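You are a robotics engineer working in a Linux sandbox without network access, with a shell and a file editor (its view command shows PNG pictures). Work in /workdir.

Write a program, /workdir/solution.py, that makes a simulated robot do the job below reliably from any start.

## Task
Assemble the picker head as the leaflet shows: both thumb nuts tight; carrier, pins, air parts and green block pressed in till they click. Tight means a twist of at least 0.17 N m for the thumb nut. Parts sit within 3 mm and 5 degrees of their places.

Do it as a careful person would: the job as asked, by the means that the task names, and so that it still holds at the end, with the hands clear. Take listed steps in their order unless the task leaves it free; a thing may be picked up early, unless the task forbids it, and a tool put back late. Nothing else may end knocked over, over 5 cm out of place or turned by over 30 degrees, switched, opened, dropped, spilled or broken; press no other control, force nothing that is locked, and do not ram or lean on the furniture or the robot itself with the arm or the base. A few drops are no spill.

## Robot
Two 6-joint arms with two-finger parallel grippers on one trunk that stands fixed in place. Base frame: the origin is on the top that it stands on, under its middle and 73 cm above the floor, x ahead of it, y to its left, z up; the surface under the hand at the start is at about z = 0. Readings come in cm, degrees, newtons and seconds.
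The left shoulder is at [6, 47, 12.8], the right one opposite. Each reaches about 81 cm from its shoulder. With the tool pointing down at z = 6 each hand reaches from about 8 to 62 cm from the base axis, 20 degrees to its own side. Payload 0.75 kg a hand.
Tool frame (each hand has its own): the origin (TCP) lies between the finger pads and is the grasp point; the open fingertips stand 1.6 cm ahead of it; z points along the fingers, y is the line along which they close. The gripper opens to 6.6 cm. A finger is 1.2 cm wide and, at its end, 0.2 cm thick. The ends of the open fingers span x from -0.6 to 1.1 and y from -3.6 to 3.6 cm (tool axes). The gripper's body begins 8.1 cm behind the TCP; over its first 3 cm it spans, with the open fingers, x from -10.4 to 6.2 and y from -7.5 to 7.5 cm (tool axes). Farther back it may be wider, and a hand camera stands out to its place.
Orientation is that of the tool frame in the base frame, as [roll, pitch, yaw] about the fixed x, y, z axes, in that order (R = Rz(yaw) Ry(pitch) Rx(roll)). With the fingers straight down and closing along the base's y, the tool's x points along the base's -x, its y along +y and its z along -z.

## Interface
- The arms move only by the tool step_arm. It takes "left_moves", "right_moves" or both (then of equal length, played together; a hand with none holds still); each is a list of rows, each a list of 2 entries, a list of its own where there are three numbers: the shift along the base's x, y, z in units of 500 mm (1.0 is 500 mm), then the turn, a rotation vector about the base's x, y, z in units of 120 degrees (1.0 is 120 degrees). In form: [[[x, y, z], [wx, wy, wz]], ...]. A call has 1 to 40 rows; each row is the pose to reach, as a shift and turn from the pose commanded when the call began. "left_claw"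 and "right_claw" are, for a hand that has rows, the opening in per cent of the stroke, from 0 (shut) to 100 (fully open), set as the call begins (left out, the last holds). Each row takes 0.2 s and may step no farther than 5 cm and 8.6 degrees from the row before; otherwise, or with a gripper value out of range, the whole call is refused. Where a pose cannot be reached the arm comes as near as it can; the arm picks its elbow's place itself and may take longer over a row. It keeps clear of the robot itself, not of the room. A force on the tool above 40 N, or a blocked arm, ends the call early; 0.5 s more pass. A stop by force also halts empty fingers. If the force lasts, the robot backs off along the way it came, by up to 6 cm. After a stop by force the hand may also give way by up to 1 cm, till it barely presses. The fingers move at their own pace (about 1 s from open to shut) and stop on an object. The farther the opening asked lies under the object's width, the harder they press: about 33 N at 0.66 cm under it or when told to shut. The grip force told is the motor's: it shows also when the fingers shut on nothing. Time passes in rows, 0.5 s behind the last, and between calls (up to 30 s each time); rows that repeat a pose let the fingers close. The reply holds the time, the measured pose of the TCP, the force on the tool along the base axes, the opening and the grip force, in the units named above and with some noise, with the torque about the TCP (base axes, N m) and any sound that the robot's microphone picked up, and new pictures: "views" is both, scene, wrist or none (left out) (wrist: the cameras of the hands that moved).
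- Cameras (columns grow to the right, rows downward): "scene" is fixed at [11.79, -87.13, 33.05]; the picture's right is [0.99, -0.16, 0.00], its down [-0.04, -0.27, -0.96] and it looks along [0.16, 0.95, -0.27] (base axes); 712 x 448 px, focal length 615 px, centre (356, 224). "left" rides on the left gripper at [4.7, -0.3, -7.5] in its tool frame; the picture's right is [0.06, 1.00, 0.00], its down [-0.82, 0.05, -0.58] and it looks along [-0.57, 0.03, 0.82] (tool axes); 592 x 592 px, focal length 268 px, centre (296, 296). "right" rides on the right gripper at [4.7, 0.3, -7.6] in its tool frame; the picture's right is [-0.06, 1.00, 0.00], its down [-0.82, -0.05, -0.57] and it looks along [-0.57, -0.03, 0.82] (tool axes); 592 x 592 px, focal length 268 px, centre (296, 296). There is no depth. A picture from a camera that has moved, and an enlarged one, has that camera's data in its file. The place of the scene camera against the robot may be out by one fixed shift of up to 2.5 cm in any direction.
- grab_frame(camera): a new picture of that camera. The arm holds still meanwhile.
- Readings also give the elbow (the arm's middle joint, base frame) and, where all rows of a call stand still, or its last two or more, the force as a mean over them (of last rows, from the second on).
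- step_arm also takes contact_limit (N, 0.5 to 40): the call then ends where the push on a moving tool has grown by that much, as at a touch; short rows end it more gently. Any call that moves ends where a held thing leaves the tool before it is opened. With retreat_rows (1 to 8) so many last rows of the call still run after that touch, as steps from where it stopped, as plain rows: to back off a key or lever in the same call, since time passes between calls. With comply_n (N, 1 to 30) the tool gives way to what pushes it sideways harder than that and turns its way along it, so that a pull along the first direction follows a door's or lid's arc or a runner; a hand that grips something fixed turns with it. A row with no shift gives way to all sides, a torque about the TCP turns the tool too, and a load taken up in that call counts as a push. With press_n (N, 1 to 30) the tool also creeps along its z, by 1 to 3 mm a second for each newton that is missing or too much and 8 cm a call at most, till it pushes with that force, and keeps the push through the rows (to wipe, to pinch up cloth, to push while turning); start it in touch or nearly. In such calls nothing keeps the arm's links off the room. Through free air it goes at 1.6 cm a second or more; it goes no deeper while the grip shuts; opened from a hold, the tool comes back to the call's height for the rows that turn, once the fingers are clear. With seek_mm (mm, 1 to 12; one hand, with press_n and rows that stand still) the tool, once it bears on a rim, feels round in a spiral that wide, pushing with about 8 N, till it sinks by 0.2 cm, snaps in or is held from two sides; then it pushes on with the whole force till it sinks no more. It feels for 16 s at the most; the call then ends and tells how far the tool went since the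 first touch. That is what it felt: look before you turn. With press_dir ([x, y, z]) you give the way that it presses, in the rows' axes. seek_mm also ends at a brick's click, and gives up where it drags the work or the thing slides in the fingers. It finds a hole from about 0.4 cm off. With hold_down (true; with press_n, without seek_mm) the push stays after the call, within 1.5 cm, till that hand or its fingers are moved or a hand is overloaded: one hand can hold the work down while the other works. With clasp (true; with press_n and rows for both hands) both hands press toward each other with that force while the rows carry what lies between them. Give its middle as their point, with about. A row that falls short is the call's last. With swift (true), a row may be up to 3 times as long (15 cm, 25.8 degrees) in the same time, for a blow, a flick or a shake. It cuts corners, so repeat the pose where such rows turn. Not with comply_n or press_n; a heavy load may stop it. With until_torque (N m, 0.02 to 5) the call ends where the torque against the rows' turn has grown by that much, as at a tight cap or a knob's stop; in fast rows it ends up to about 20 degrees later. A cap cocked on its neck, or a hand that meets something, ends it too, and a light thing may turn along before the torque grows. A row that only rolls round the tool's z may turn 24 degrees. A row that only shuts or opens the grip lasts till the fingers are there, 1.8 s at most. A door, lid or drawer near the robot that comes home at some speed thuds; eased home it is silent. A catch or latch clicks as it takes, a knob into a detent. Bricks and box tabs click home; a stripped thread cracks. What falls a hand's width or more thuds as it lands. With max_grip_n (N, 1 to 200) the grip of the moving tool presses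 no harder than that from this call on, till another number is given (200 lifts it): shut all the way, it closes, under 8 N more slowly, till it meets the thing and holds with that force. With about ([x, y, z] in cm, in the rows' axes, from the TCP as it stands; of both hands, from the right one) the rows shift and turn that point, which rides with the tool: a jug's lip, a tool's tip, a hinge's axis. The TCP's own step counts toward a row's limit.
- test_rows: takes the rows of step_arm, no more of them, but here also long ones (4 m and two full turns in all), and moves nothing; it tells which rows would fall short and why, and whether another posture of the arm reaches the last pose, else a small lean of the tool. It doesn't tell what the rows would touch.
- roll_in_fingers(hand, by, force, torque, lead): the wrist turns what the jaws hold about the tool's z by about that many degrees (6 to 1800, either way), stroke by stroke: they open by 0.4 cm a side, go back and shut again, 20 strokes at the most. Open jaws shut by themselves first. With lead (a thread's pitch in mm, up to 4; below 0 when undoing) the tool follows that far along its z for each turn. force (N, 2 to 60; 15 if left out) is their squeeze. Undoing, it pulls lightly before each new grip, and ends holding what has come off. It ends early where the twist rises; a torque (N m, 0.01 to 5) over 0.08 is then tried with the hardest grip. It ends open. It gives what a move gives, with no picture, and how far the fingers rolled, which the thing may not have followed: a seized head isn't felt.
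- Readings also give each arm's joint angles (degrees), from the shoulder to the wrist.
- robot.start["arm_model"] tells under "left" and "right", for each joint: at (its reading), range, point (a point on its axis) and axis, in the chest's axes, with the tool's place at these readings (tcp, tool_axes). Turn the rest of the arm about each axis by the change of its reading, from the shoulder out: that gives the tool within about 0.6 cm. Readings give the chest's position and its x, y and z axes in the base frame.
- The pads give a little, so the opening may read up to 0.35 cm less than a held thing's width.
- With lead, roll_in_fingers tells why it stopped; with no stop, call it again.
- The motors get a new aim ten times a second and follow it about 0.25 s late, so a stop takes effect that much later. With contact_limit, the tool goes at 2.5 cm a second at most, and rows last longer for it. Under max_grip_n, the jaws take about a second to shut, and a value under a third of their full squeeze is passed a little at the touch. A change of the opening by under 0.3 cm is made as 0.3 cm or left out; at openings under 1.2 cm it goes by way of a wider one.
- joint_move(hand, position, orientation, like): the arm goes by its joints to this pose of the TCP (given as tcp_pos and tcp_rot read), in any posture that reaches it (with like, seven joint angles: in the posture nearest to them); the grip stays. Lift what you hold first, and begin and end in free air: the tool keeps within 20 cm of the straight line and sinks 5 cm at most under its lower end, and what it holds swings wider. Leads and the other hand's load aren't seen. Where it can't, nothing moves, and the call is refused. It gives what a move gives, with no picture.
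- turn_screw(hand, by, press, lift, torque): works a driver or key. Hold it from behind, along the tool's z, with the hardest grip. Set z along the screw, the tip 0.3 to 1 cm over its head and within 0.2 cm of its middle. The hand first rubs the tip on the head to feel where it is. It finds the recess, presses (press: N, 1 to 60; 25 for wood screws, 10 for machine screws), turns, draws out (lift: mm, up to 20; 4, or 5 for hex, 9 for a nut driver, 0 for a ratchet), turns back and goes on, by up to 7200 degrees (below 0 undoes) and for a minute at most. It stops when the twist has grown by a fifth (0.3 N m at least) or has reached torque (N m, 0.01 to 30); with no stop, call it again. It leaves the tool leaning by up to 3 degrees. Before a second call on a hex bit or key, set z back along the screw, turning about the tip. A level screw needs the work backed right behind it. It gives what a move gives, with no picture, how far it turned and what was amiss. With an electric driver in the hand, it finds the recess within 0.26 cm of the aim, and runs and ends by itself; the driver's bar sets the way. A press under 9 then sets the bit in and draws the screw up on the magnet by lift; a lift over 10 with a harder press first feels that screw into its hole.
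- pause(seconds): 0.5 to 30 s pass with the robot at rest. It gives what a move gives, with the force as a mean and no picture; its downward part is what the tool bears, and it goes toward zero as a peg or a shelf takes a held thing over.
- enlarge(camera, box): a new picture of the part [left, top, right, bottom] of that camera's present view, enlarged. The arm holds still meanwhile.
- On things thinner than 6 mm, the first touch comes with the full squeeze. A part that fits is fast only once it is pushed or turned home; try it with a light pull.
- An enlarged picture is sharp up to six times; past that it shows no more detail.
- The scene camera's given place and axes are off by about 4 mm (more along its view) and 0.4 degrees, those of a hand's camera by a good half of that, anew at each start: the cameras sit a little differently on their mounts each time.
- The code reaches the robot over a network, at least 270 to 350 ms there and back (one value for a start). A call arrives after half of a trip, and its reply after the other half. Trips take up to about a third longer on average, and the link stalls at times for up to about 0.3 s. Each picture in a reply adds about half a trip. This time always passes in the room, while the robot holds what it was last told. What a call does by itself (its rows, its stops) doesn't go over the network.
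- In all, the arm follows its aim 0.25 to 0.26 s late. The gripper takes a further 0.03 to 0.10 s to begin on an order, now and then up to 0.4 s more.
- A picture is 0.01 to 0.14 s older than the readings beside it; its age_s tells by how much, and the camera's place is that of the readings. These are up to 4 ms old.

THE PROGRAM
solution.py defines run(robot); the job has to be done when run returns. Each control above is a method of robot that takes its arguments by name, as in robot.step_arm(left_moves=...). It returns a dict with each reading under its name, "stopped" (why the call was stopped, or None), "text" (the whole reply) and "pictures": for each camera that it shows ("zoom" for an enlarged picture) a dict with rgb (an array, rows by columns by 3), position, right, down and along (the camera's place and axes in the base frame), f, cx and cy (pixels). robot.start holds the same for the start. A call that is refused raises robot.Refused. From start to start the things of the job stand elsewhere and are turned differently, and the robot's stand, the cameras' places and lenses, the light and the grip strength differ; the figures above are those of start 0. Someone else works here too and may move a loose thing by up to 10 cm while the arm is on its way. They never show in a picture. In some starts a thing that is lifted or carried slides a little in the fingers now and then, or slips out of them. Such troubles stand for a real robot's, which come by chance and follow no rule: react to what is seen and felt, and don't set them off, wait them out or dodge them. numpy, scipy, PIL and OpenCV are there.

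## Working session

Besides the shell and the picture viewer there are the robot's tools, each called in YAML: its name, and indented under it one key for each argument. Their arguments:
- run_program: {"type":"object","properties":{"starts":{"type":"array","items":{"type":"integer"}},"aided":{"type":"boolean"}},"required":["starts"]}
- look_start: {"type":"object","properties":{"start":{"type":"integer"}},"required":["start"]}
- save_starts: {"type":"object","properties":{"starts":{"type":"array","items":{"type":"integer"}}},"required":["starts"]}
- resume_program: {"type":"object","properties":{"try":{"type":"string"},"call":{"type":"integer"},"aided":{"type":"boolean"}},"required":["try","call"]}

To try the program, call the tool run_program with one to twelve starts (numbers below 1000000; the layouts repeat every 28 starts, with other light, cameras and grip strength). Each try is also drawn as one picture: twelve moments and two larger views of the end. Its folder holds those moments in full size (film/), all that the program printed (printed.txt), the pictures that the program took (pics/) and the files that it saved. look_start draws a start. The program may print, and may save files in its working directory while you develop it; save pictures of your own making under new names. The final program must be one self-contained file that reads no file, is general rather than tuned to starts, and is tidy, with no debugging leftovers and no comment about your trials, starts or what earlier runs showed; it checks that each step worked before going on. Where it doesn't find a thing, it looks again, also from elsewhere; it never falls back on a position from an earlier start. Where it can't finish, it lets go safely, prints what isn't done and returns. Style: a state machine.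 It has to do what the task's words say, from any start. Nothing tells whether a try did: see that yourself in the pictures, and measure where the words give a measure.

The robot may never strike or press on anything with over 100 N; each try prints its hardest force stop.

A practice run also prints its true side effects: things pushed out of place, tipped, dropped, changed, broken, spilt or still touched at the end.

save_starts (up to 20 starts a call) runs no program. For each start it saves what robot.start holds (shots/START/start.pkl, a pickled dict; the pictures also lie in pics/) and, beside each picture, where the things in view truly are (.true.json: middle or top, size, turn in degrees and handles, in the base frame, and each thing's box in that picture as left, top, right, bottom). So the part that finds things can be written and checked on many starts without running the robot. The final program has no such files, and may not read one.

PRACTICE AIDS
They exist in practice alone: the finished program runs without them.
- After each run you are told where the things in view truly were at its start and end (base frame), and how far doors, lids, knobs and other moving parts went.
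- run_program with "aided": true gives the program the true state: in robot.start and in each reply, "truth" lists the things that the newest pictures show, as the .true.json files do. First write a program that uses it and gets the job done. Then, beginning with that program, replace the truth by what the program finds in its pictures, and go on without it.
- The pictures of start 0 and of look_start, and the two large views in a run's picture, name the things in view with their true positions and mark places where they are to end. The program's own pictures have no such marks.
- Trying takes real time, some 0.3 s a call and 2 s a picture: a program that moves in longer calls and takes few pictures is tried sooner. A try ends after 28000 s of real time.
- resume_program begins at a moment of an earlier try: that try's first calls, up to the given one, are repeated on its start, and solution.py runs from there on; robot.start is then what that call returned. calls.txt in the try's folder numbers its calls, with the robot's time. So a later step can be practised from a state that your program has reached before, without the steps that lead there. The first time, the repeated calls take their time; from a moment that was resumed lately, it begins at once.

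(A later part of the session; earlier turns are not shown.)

run_program:
  starts: [0,3,5,7,8,9,11,13,14]
  aided: true

```text
start 0: the program crashed; ended at 5 s after 1 calls; force stops 0; side effects: none; picture: runs/039_start0/film.png
truly, at the start (base frame, cm): insulating plate middle [42.8, 20.5, 2.0], turned -90.0 degrees; cylinder block middle [26.0, 20.5, 3.1], turned -90.0 degrees; return spring middle [19.1, 12.5, 1.4], turned 94.0 degrees; brass piston middle [13.1, 16.5, 2.7], turned 37.0 degrees; end plate middle [34.4, 20.5, 2.0], turned -90.0 degrees; code reader middle [50.4, -23.1, 1.2], turned -169.0 degrees; thumb nut middle [15.9, 0.5, 0.8], turned 173.0 degrees; thumb nut middle [43.2, -14.2, 1.6], turned -136.0 degrees; pin carrier middle [19.4, -23.5, 1.5], turned -24.0 degrees; gripper pin middle [43.5, -18.0, 3.6], turned -90.0 degrees; gripper pin middle [43.5, -21.0, 3.6], turned -90.0 degrees; gripper pin middle [43.5, -24.0, 3.6], turned -90.0 degrees; gripper pin middle [43.5, -27.0, 3.6], turned -90.0 degrees; air fitting middle [30.7, -28.9, 1.5], turned -115.0 degrees; air silencer middle [26.3, -34.6, 0.7], turned -118.0 degrees; terminal block middle [31.8, -22.2, 1.6], turned 1.0 degrees
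truly, at the end (base frame, cm): insulating plate middle [42.8, 20.5, 2.0], turned -90.0 degrees; cylinder block middle [26.0, 20.5, 3.1], turned -90.0 degrees; return spring middle [19.1, 12.5, 1.4], turned 94.0 degrees; brass piston middle [13.1, 16.5, 2.7], turned 37.0 degrees; end plate middle [34.4, 20.5, 2.0], turned -90.0 degrees; code reader middle [50.4, -23.1, 1.2], turned -169.0 degrees; thumb nut middle [15.9, 0.5, 0.8], turned 173.0 degrees; thumb nut middle [43.2, -14.2, 1.6], turned -136.0 degrees; pin carrier middle [19.4, -23.5, 1.5], turned -24.0 degrees; gripper pin middle [43.5, -18.0, 3.6], turned -90.0 degrees; gripper pin middle [43.5, -21.0, 3.6], turned -90.0 degrees; gripper pin middle [43.5, -24.0, 3.6], turned -90.0 degrees; gripper pin middle [43.5, -27.0, 3.6], turned -90.0 degrees; air fitting middle [30.7, -28.9, 1.5], turned -115.0 degrees; air silencer middle [26.3, -34.6, 0.7], turned -118.0 degrees; terminal block middle [31.8, -22.2, 1.6], turned 1.0 degrees
Traceback (most recent call last):
  File "solution.py", line 2149, in run
    job.run(job.start)
    ~~~~~~~^^^^^^^^^^^
  File "solution.py", line 1704, in run
    state = state()
  File "solution.py", line 2101, in g
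    return f(s)
  File "solution.py", line 1745, in start
    self.travel(right, pose((x, y, 27), tool_down(yaw, -10)))
    ~~~~~~~~~~~^^^^^^^^^^^^^^^^^^^^^^^^^^^^^^^^^^^^^^^^^^^^^^
  File "solution.py", line 1713, in travel
    self.travel_alone(arm, target, **options)
    ~~~~~~~~~~~~~~~~~^^^^^^^^^^^^^^^^^^^^^^^^
  File "solution.py", line 1720, in travel_alone
    raise Trouble("no clear path")
<run_path>.Trouble: no clear path

start 3: the program crashed; ended at 4 s after 1 calls; force stops 0; side effects: none; picture: runs/039_start3/film.png
truly, at the start (base frame, cm): insulating plate middle [37.8, 30.5, 2.0], turned -90.0 degrees; cylinder block middle [12.8, 28.7, 2.8], turned -7.0 degrees; return spring middle [17.5, 21.6, 1.9], turned 89.0 degrees; brass piston middle [9.0, 16.6, 1.0], turned 94.0 degrees; end plate middle [29.4, 30.5, 2.0], turned -90.0 degrees; code reader middle [26.0, -7.6, 3.4], turned 62.0 degrees; thumb nut middle [23.3, 22.0, 1.6], turned -34.0 degrees; thumb nut middle [21.1, -11.8, 1.6], turned 149.0 degrees; pin carrier middle [43.6, -2.1, 1.5], turned -76.0 degrees; gripper pin middle [38.5, -8.0, 3.6], turned -90.0 degrees; gripper pin middle [38.5, -11.0, 3.6], turned -90.0 degrees; gripper pin middle [38.5, -14.0, 3.6], turned -90.0 degrees; gripper pin middle [38.5, -17.0, 3.6], turned -90.0 degrees; air fitting middle [33.2, -22.9, 1.0], turned -140.0 degrees; air silencer middle [22.2, -23.0, 0.9], turned 1.0 degrees; terminal block middle [19.0, -17.4, 1.6], turned -163.0 degrees
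truly, at the end (base frame, cm): insulating plate middle [37.8, 30.5, 2.0], turned -90.0 degrees; cylinder block middle [12.8, 28.7, 2.8], turned -7.0 degrees; return spring middle [17.5, 21.6, 1.9], turned 89.0 degrees; brass piston middle [9.0, 16.6, 1.0], turned 94.0 degrees; end plate middle [29.4, 30.5, 2.0], turned -90.0 degrees; code reader middle [26.0, -7.6, 3.4], turned 62.0 degrees; thumb nut middle [23.3, 22.0, 1.6], turned -34.0 degrees; thumb nut middle [21.1, -11.8, 1.6], turned 149.0 degrees; pin carrier middle [43.6, -2.1, 1.5], turned -76.0 degrees; gripper pin middle [38.5, -8.0, 3.6], turned -90.0 degrees; gripper pin middle [38.5, -11.0, 3.6], turned -90.0 degrees; gripper pin middle [38.5, -14.0, 3.6], turned -90.0 degrees; gripper pin middle [38.5, -17.0, 3.6], turned -90.0 degrees; air fitting middle [33.2, -22.9, 1.0], turned -140.0 degrees; air silencer middle [22.2, -23.0, 0.9], turned 1.0 degrees; terminal block middle [19.0, -17.4, 1.6], turned -163.0 degrees
Traceback (most recent call last):
  File "solution.py", line 2149, in run
    job.run(job.start)
    ~~~~~~~^^^^^^^^^^^
  File "solution.py", line 1704, in run
    state = state()
  File "solution.py", line 2101, in g
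    return f(s)
  File "solution.py", line 1745, in start
    self.travel(right, pose((x, y, 27), tool_down(yaw, -10)))
    ~~~~~~~~~~~^^^^^^^^^^^^^^^^^^^^^^^^^^^^^^^^^^^^^^^^^^^^^^
  File "solution.py", line 1713, in travel
    self.travel_alone(arm, target, **options)
    ~~~~~~~~~~~~~~~~~^^^^^^^^^^^^^^^^^^^^^^^^
  File "solution.py", line 1720, in travel_alone
    raise Trouble("no clear path")
<run_path>.Trouble: no clear path

start 5: the program crashed; ended at 5 s after 1 calls; force stops 0; side effects: none; picture: runs/039_start5/film.png
truly, at the start (base frame, cm): insulating plate middle [42.8, 20.5, 2.0], turned -90.0 degrees; cylinder block middle [26.0, 20.5, 3.1], turned -90.0 degrees; return spring middle [18.1, 14.1, 1.1], turned -88.0 degrees; brass piston middle [13.0, 1.9, 2.7], turned -64.0 degrees; end plate middle [34.4, 20.5, 2.0], turned -90.0 degrees; code reader middle [24.5, -9.0, 3.4], turned 63.0 degrees; thumb nut middle [18.0, -2.7, 0.8], turned 123.0 degrees; thumb nut middle [19.6, -15.6, 1.1], turned 134.0 degrees; pin carrier middle [29.1, -20.7, 2.0], turned -54.0 degrees; gripper pin middle [43.5, -18.0, 3.6], turned -90.0 degrees; gripper pin middle [43.5, -21.0, 3.6], turned -90.0 degrees; gripper pin middle [43.5, -24.0, 3.6], turned -90.0 degrees; gripper pin middle [43.5, -27.0, 3.6], turned -90.0 degrees; air fitting middle [32.9, -13.7, 1.5], turned -18.0 degrees; air silencer middle [35.0, -33.3, 0.8], turned 142.0 degrees; terminal block middle [38.8, -30.2, 1.6], turned 10.0 degrees
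truly, at the end (base frame, cm): insulating plate middle [42.8, 20.5, 2.0], turned -90.0 degrees; cylinder block middle [26.0, 20.5, 3.1], turned -90.0 degrees; return spring middle [18.1, 14.1, 1.1], turned -88.0 degrees; brass piston middle [13.0, 1.9, 2.7], turned -64.0 degrees; end plate middle [34.4, 20.5, 2.0], turned -90.0 degrees; code reader middle [24.5, -9.0, 3.4], turned 63.0 degrees; thumb nut middle [18.0, -2.7, 0.8], turned 123.0 degrees; thumb nut middle [19.6, -15.6, 1.1], turned 134.0 degrees; pin carrier middle [29.1, -20.7, 2.0], turned -54.0 degrees; gripper pin middle [43.5, -18.0, 3.6], turned -90.0 degrees; gripper pin middle [43.5, -21.0, 3.6], turned -90.0 degrees; gripper pin middle [43.5, -24.0, 3.6], turned -90.0 degrees; gripper pin middle [43.5, -27.0, 3.6], turned -90.0 degrees; air fitting middle [32.9, -13.7, 1.5], turned -18.0 degrees; air silencer middle [35.0, -33.3, 0.8], turned 142.0 degrees; terminal block middle [38.8, -30.2, 1.6], turned 10.0 degrees
Traceback (most recent call last):
  File "solution.py", line 2149, in run
    job.run(job.start)
    ~~~~~~~^^^^^^^^^^^
  File "solution.py", line 1704, in run
    state = state()
  File "solution.py", line 2101, in g
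    return f(s)
  File "solution.py", line 1745, in start
    self.travel(right, pose((x, y, 27), tool_down(yaw, -10)))
    ~~~~~~~~~~~^^^^^^^^^^^^^^^^^^^^^^^^^^^^^^^^^^^^^^^^^^^^^^
  File "solution.py", line 1713, in travel
    self.travel_alone(arm, target, **options)
    ~~~~~~~~~~~~~~~~~^^^^^^^^^^^^^^^^^^^^^^^^
  File "solution.py", line 1720, in travel_alone
    raise Trouble("no clear path")
<run_path>.Trouble: no clear path

start 7: the program crashed; ended at 4 s after 1 calls; force stops 0; side effects: none; picture: runs/039_start7/film.png
truly, at the start (base frame, cm): insulating plate middle [37.8, 25.5, 2.0], turned -90.0 degrees; cylinder block middle [14.7, 20.1, 3.0], turned 10.0 degrees; return spring middle [3.6, 21.9, 1.1], turned 2.0 degrees; brass piston middle [22.1, 12.4, 3.5], turned -23.0 degrees; end plate middle [29.4, 25.5, 2.0], turned -90.0 degrees; code reader middle [44.6, -2.1, 1.6], turned -158.0 degrees; thumb nut middle [8.0, 1.3, 0.8], turned 148.0 degrees; thumb nut middle [18.1, -18.8, 1.6], turned -1.0 degrees; pin carrier middle [14.2, -7.0, 1.2], turned -81.0 degrees; gripper pin middle [38.5, -13.0, 3.6], turned -90.0 degrees; gripper pin middle [38.5, -16.0, 3.6], turned -90.0 degrees; gripper pin middle [38.5, -19.0, 3.6], turned -90.0 degrees; gripper pin middle [38.5, -22.0, 3.6], turned -90.0 degrees; air fitting middle [24.4, -20.4, 1.5], turned -180.0 degrees; air silencer middle [24.5, -5.2, 1.5], turned 117.0 degrees; terminal block middle [26.7, -12.5, 1.6], turned 99.0 degrees
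truly, at the end (base frame, cm): insulating plate middle [37.8, 25.5, 2.0], turned -90.0 degrees; cylinder block middle [14.7, 20.1, 3.0], turned 10.0 degrees; return spring middle [3.6, 21.9, 1.1], turned 2.0 degrees; brass piston middle [22.1, 12.4, 3.5], turned -23.0 degrees; end plate middle [29.4, 25.5, 2.0], turned -90.0 degrees; code reader middle [44.6, -2.1, 1.6], turned -158.0 degrees; thumb nut middle [8.0, 1.3, 0.8], turned 148.0 degrees; thumb nut middle [18.1, -18.8, 1.6], turned -1.0 degrees; pin carrier middle [14.2, -7.0, 1.2], turned -81.0 degrees; gripper pin middle [38.5, -13.0, 3.6], turned -90.0 degrees; gripper pin middle [38.5, -16.0, 3.6], turned -90.0 degrees; gripper pin middle [38.5, -19.0, 3.6], turned -90.0 degrees; gripper pin middle [38.5, -22.0, 3.6], turned -90.0 degrees; air fitting middle [24.4, -20.4, 1.5], turned -180.0 degrees; air silencer middle [24.5, -5.2, 1.5], turned 117.0 degrees; terminal block middle [26.7, -12.5, 1.6], turned 99.0 degrees
Traceback (most recent call last):
  File "solution.py", line 2149, in run
    job.run(job.start)
    ~~~~~~~^^^^^^^^^^^
  File "solution.py", line 1704, in run
    state = state()
  File "solution.py", line 2101, in g
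    return f(s)
  File "solution.py", line 1745, in start
    self.travel(right, pose((x, y, 27), tool_down(yaw, -10)))
    ~~~~~~~~~~~^^^^^^^^^^^^^^^^^^^^^^^^^^^^^^^^^^^^^^^^^^^^^^
  File "solution.py", line 1713, in travel
    self.travel_alone(arm, target, **options)
    ~~~~~~~~~~~~~~~~~^^^^^^^^^^^^^^^^^^^^^^^^
  File "solution.py", line 1720, in travel_alone
    raise Trouble("no clear path")
<run_path>.Trouble: no clear path

start 8: the program crashed; ended at 4 s after 1 calls; force stops 0; side effects: none; picture: runs/039_start8/film.png
truly, at the start (base frame, cm): insulating plate middle [37.8, 30.5, 2.0], turned -90.0 degrees; cylinder block middle [21.0, 30.5, 3.1], turned -90.0 degrees; return spring middle [13.4, 12.2, 1.1], turned 93.0 degrees; brass piston middle [9.0, 27.1, 1.0], turned 90.0 degrees; end plate middle [29.4, 30.5, 2.0], turned -90.0 degrees; code reader middle [34.8, -9.3, 3.4], turned -59.0 degrees; thumb nut middle [17.1, 3.9, 1.6], turned -161.0 degrees; thumb nut middle [25.7, -17.1, 1.6], turned -9.0 degrees; pin carrier middle [14.6, -10.8, 1.5], turned 98.0 degrees; gripper pin middle [38.5, -8.0, 3.6], turned -90.0 degrees; gripper pin middle [38.5, -11.0, 3.6], turned -90.0 degrees; gripper pin middle [38.5, -14.0, 3.6], turned -90.0 degrees; gripper pin middle [38.5, -17.0, 3.6], turned -90.0 degrees; air fitting middle [24.7, -6.9, 1.5], turned 28.0 degrees; air silencer middle [30.7, -24.1, 0.7], turned 77.0 degrees; terminal block middle [43.5, -20.7, 1.2], turned 29.0 degrees
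truly, at the end (base frame, cm): insulating plate middle [37.8, 30.5, 2.0], turned -90.0 degrees; cylinder block middle [21.0, 30.5, 3.1], turned -90.0 degrees; return spring middle [13.4, 12.2, 1.1], turned 93.0 degrees; brass piston middle [9.0, 27.1, 1.0], turned 90.0 degrees; end plate middle [29.4, 30.5, 2.0], turned -90.0 degrees; code reader middle [34.8, -9.3, 3.4], turned -59.0 degrees; thumb nut middle [17.1, 3.9, 1.6], turned -161.0 degrees; thumb nut middle [25.7, -17.1, 1.6], turned -9.0 degrees; pin carrier middle [14.6, -10.8, 1.5], turned 98.0 degrees; gripper pin middle [38.5, -8.0, 3.6], turned -90.0 degrees; gripper pin middle [38.5, -11.0, 3.6], turned -90.0 degrees; gripper pin middle [38.5, -14.0, 3.6], turned -90.0 degrees; gripper pin middle [38.5, -17.0, 3.6], turned -90.0 degrees; air fitting middle [24.7, -6.9, 1.5], turned 28.0 degrees; air silencer middle [30.7, -24.1, 0.7], turned 77.0 degrees; terminal block middle [43.5, -20.7, 1.2], turned 29.0 degrees
Traceback (most recent call last):
  File "solution.py", line 2149, in run
    job.run(job.start)
    ~~~~~~~^^^^^^^^^^^
  File "solution.py", line 1704, in run
    state = state()
  File "solution.py", line 2101, in g
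    return f(s)
  File "solution.py", line 1745, in start
    self.travel(right, pose((x, y, 27), tool_down(yaw, -10)))
    ~~~~~~~~~~~^^^^^^^^^^^^^^^^^^^^^^^^^^^^^^^^^^^^^^^^^^^^^^
  File "solution.py", line 1713, in travel
    self.travel_alone(arm, target, **options)
    ~~~~~~~~~~~~~~~~~^^^^^^^^^^^^^^^^^^^^^^^^
  File "solution.py", line 1720, in travel_alone
    raise Trouble("no clear path")
<run_path>.Trouble: no clear path

start 9: the program crashed; ended at 4 s after 1 calls; force stops 0; side effects: none; picture: runs/039_start9/film.png
truly, at the start (base frame, cm): insulating plate middle [37.8, 30.5, 2.0], turned -90.0 degrees; cylinder block middle [17.2, 29.2, 3.1], turned -153.0 degrees; return spring middle [10.4, 10.5, 1.1], turned 65.0 degrees; brass piston middle [23.3, 16.8, 3.5], turned -19.0 degrees; end plate middle [29.4, 30.5, 2.0], turned -90.0 degrees; code reader middle [36.8, -21.0, 3.4], turned -27.0 degrees; thumb nut middle [11.1, 18.3, 0.8], turned -68.0 degrees; thumb nut middle [17.4, 2.0, 1.6], turned -7.0 degrees; pin carrier middle [21.5, -7.0, 2.0], turned -90.0 degrees; gripper pin middle [38.5, -8.0, 3.6], turned -90.0 degrees; gripper pin middle [38.5, -11.0, 3.6], turned -90.0 degrees; gripper pin middle [38.5, -14.0, 3.6], turned -90.0 degrees; gripper pin middle [38.5, -17.0, 3.6], turned -90.0 degrees; air fitting middle [26.1, -16.4, 1.5], turned -30.0 degrees; air silencer middle [42.3, -17.0, 1.4], turned 93.0 degrees; terminal block middle [20.3, -13.9, 1.6], turned -48.0 degrees
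truly, at the end (base frame, cm): insulating plate middle [37.8, 30.5, 2.0], turned -90.0 degrees; cylinder block middle [17.2, 29.2, 3.1], turned -153.0 degrees; return spring middle [10.4, 10.5, 1.1], turned 65.0 degrees; brass piston middle [23.3, 16.8, 3.5], turned -19.0 degrees; end plate middle [29.4, 30.5, 2.0], turned -90.0 degrees; code reader middle [36.8, -21.0, 3.4], turned -27.0 degrees; thumb nut middle [11.1, 18.3, 0.8], turned -68.0 degrees; thumb nut middle [17.4, 2.0, 1.6], turned -7.0 degrees; pin carrier middle [21.5, -7.0, 2.0], turned -90.0 degrees; gripper pin middle [38.5, -8.0, 3.6], turned -90.0 degrees; gripper pin middle [38.5, -11.0, 3.6], turned -90.0 degrees; gripper pin middle [38.5, -14.0, 3.6], turned -90.0 degrees; gripper pin middle [38.5, -17.0, 3.6], turned -90.0 degrees; air fitting middle [26.1, -16.4, 1.5], turned -30.0 degrees; air silencer middle [42.3, -17.0, 1.4], turned 93.0 degrees; terminal block middle [20.3, -13.9, 1.6], turned -48.0 degrees
Traceback (most recent call last):
  File "solution.py", line 2149, in run
    job.run(job.start)
    ~~~~~~~^^^^^^^^^^^
  File "solution.py", line 1704, in run
    state = state()
  File "solution.py", line 2101, in g
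    return f(s)
  File "solution.py", line 1745, in start
    self.travel(right, pose((x, y, 27), tool_down(yaw, -10)))
    ~~~~~~~~~~~^^^^^^^^^^^^^^^^^^^^^^^^^^^^^^^^^^^^^^^^^^^^^^
  File "solution.py", line 1713, in travel
    self.travel_alone(arm, target, **options)
    ~~~~~~~~~~~~~~~~~^^^^^^^^^^^^^^^^^^^^^^^^
  File "solution.py", line 1720, in travel_alone
    raise Trouble("no clear path")
<run_path>.Trouble: no clear path

start 11: the program crashed; ended at 4 s after 1 calls; force stops 0; side effects: none; picture: runs/039_start11/film.png
truly, at the start (base frame, cm): insulating plate middle [47.8, 25.5, 2.0], turned -90.0 degrees; cylinder block middle [28.6, 25.9, 3.1], turned 149.0 degrees; return spring middle [32.2, 4.2, 1.9], turned 23.0 degrees; brass piston middle [26.4, 9.3, 3.5], turned -144.0 degrees; end plate middle [39.4, 25.5, 2.0], turned -90.0 degrees; code reader middle [35.5, -17.9, 3.4], turned 174.0 degrees; thumb nut middle [18.6, 8.6, 0.8], turned 76.0 degrees; thumb nut middle [43.8, -23.3, 1.6], turned 75.0 degrees; pin carrier middle [32.6, -25.1, 2.0], turned -128.0 degrees; gripper pin middle [48.5, -13.0, 3.6], turned -90.0 degrees; gripper pin middle [48.5, -16.0, 3.6], turned -90.0 degrees; gripper pin middle [48.5, -19.0, 3.6], turned -90.0 degrees; gripper pin middle [48.5, -22.0, 3.6], turned -90.0 degrees; air fitting middle [31.0, -19.5, 1.5], turned -173.0 degrees; air silencer middle [45.3, -10.6, 1.5], turned -76.0 degrees; terminal block middle [51.4, -28.1, 1.1], turned -133.0 degrees
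truly, at the end (base frame, cm): insulating plate middle [47.8, 25.5, 2.0], turned -90.0 degrees; cylinder block middle [28.6, 25.9, 3.1], turned 149.0 degrees; return spring middle [32.2, 4.2, 1.9], turned 23.0 degrees; brass piston middle [26.4, 9.3, 3.5], turned -144.0 degrees; end plate middle [39.4, 25.5, 2.0], turned -90.0 degrees; code reader middle [35.5, -17.9, 3.4], turned 174.0 degrees; thumb nut middle [18.6, 8.6, 0.8], turned 76.0 degrees; thumb nut middle [43.8, -23.3, 1.6], turned 75.0 degrees; pin carrier middle [32.6, -25.1, 2.0], turned -128.0 degrees; gripper pin middle [48.5, -13.0, 3.6], turned -90.0 degrees; gripper pin middle [48.5, -16.0, 3.6], turned -90.0 degrees; gripper pin middle [48.5, -19.0, 3.6], turned -90.0 degrees; gripper pin middle [48.5, -22.0, 3.6], turned -90.0 degrees; air fitting middle [31.0, -19.5, 1.5], turned -173.0 degrees; air silencer middle [45.3, -10.6, 1.5], turned -76.0 degrees; terminal block middle [51.4, -28.1, 1.1], turned -133.0 degrees
Traceback (most recent call last):
  File "solution.py", line 2149, in run
    job.run(job.start)
    ~~~~~~~^^^^^^^^^^^
  File "solution.py", line 1704, in run
    state = state()
  File "solution.py", line 2101, in g
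    return f(s)
  File "solution.py", line 1745, in start
    self.travel(right, pose((x, y, 27), tool_down(yaw, -10)))
    ~~~~~~~~~~~^^^^^^^^^^^^^^^^^^^^^^^^^^^^^^^^^^^^^^^^^^^^^^
  File "solution.py", line 1713, in travel
    self.travel_alone(arm, target, **options)
    ~~~~~~~~~~~~~~~~~^^^^^^^^^^^^^^^^^^^^^^^^
  File "solution.py", line 1720, in travel_alone
    raise Trouble("no clear path")
<run_path>.Trouble: no clear path

start 13: the program crashed; ended at 5 s after 1 calls; force stops 0; side effects: none; picture: runs/039_start13/film.png
truly, at the start (base frame, cm): insulating plate middle [47.8, 15.5, 2.0], turned -90.0 degrees; cylinder block middle [24.7, -12.5, 2.9], turned 94.0 degrees; return spring middle [33.3, 5.8, 1.9], turned -5.0 degrees; brass piston middle [19.0, 7.7, 1.0], turned -83.0 degrees; end plate middle [39.4, 15.5, 2.0], turned -90.0 degrees; code reader middle [26.9, -32.2, 3.4], turned 167.0 degrees; thumb nut middle [17.0, -0.1, 0.8], turned -42.0 degrees; thumb nut middle [36.7, -35.9, 1.6], turned 30.0 degrees; pin carrier middle [29.2, -24.6, 2.0], turned -44.0 degrees; gripper pin middle [48.5, -23.0, 3.6], turned -90.0 degrees; gripper pin middle [48.5, -26.0, 3.6], turned -90.0 degrees; gripper pin middle [48.5, -29.0, 3.6], turned -90.0 degrees; gripper pin middle [48.5, -32.0, 3.6], turned -90.0 degrees; air fitting middle [45.3, -20.9, 1.5], turned 9.0 degrees; air silencer middle [49.7, -34.9, 1.5], turned -110.0 degrees; terminal block middle [35.8, -27.2, 1.6], turned 139.0 degrees
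truly, at the end (base frame, cm): insulating plate middle [47.8, 15.5, 2.0], turned -90.0 degrees; cylinder block middle [24.7, -12.5, 2.9], turned 94.0 degrees; return spring middle [33.3, 5.8, 1.9], turned -5.0 degrees; brass piston middle [19.0, 7.7, 1.0], turned -83.0 degrees; end plate middle [39.4, 15.5, 2.0], turned -90.0 degrees; code reader middle [26.9, -32.2, 3.4], turned 167.0 degrees; thumb nut middle [17.0, -0.1, 0.8], turned -42.0 degrees; thumb nut middle [36.7, -35.9, 1.6], turned 30.0 degrees; pin carrier middle [29.2, -24.6, 2.0], turned -44.0 degrees; gripper pin middle [48.5, -23.0, 3.6], turned -90.0 degrees; gripper pin middle [48.5, -26.0, 3.6], turned -90.0 degrees; gripper pin middle [48.5, -29.0, 3.6], turned -90.0 degrees; gripper pin middle [48.5, -32.0, 3.6], turned -90.0 degrees; air fitting middle [45.3, -20.9, 1.5], turned 9.0 degrees; air silencer middle [49.7, -34.9, 1.5], turned -110.0 degrees; terminal block middle [35.8, -27.2, 1.6], turned 139.0 degrees
Traceback (most recent call last):
  File "solution.py", line 2149, in run
    job.run(job.start)
    ~~~~~~~^^^^^^^^^^^
  File "solution.py", line 1704, in run
    state = state()
  File "solution.py", line 2101, in g
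    return f(s)
  File "solution.py", line 1745, in start
    self.travel(right, pose((x, y, 27), tool_down(yaw, -10)))
    ~~~~~~~~~~~^^^^^^^^^^^^^^^^^^^^^^^^^^^^^^^^^^^^^^^^^^^^^^
  File "solution.py", line 1713, in travel
    self.travel_alone(arm, target, **options)
    ~~~~~~~~~~~~~~~~~^^^^^^^^^^^^^^^^^^^^^^^^
  File "solution.py", line 1720, in travel_alone
    raise Trouble("no clear path")
<run_path>.Trouble: no clear path

start 14: the program crashed; ended at 4 s after 1 calls; force stops 0; side effects: none; picture: runs/039_start14/film.png
truly, at the start (base frame, cm): insulating plate middle [37.8, 30.5, 2.0], turned -90.0 degrees; cylinder block middle [13.5, 29.1, 2.8], turned 59.0 degrees; return spring middle [23.1, 14.1, 1.9], turned -95.0 degrees; brass piston middle [21.4, 4.4, 3.5], turned -55.0 degrees; end plate middle [29.4, 30.5, 2.0], turned -90.0 degrees; code reader middle [23.7, -20.7, 3.4], turned -128.0 degrees; thumb nut middle [16.2, 6.7, 1.6], turned 23.0 degrees; thumb nut middle [14.6, -11.1, 0.9], turned 56.0 degrees; pin carrier middle [14.4, -4.8, 1.2], turned -16.0 degrees; gripper pin middle [38.5, -8.0, 3.6], turned -90.0 degrees; gripper pin middle [38.5, -11.0, 3.6], turned -90.0 degrees; gripper pin middle [38.5, -14.0, 3.6], turned -90.0 degrees; gripper pin middle [38.5, -17.0, 3.6], turned -90.0 degrees; air fitting middle [39.2, -3.9, 1.5], turned -115.0 degrees; air silencer middle [13.2, -18.5, 0.7], turned -29.0 degrees; terminal block middle [21.8, -3.2, 1.6], turned -139.0 degrees
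truly, at the end (base frame, cm): insulating plate middle [37.8, 30.5, 2.0], turned -90.0 degrees; cylinder block middle [13.5, 29.1, 2.8], turned 59.0 degrees; return spring middle [23.1, 14.1, 1.9], turned -95.0 degrees; brass piston middle [21.4, 4.4, 3.5], turned -55.0 degrees; end plate middle [29.4, 30.5, 2.0], turned -90.0 degrees; code reader middle [23.7, -20.7, 3.4], turned -128.0 degrees; thumb nut middle [16.2, 6.7, 1.6], turned 23.0 degrees; thumb nut middle [14.6, -11.1, 0.9], turned 56.0 degrees; pin carrier middle [14.4, -4.8, 1.2], turned -16.0 degrees; gripper pin middle [38.5, -8.0, 3.6], turned -90.0 degrees; gripper pin middle [38.5, -11.0, 3.6], turned -90.0 degrees; gripper pin middle [38.5, -14.0, 3.6], turned -90.0 degrees; gripper pin middle [38.5, -17.0, 3.6], turned -90.0 degrees; air fitting middle [39.2, -3.9, 1.5], turned -115.0 degrees; air silencer middle [13.2, -18.5, 0.7], turned -29.0 degrees; terminal block middle [21.8, -3.2, 1.6], turned -139.0 degrees
Traceback (most recent call last):
  File "solution.py", line 2149, in run
    job.run(job.start)
    ~~~~~~~^^^^^^^^^^^
  File "solution.py", line 1704, in run
    state = state()
  File "solution.py", line 2101, in g
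    return f(s)
  File "solution.py", line 1745, in start
    self.travel(right, pose((x, y, 27), tool_down(yaw, -10)))
    ~~~~~~~~~~~^^^^^^^^^^^^^^^^^^^^^^^^^^^^^^^^^^^^^^^^^^^^^^
  File "solution.py", line 1713, in travel
    self.travel_alone(arm, target, **options)
    ~~~~~~~~~~~~~~~~~^^^^^^^^^^^^^^^^^^^^^^^^
  File "solution.py", line 1720, in travel_alone
    raise Trouble("no clear path")
<run_path>.Trouble: no clear path
```

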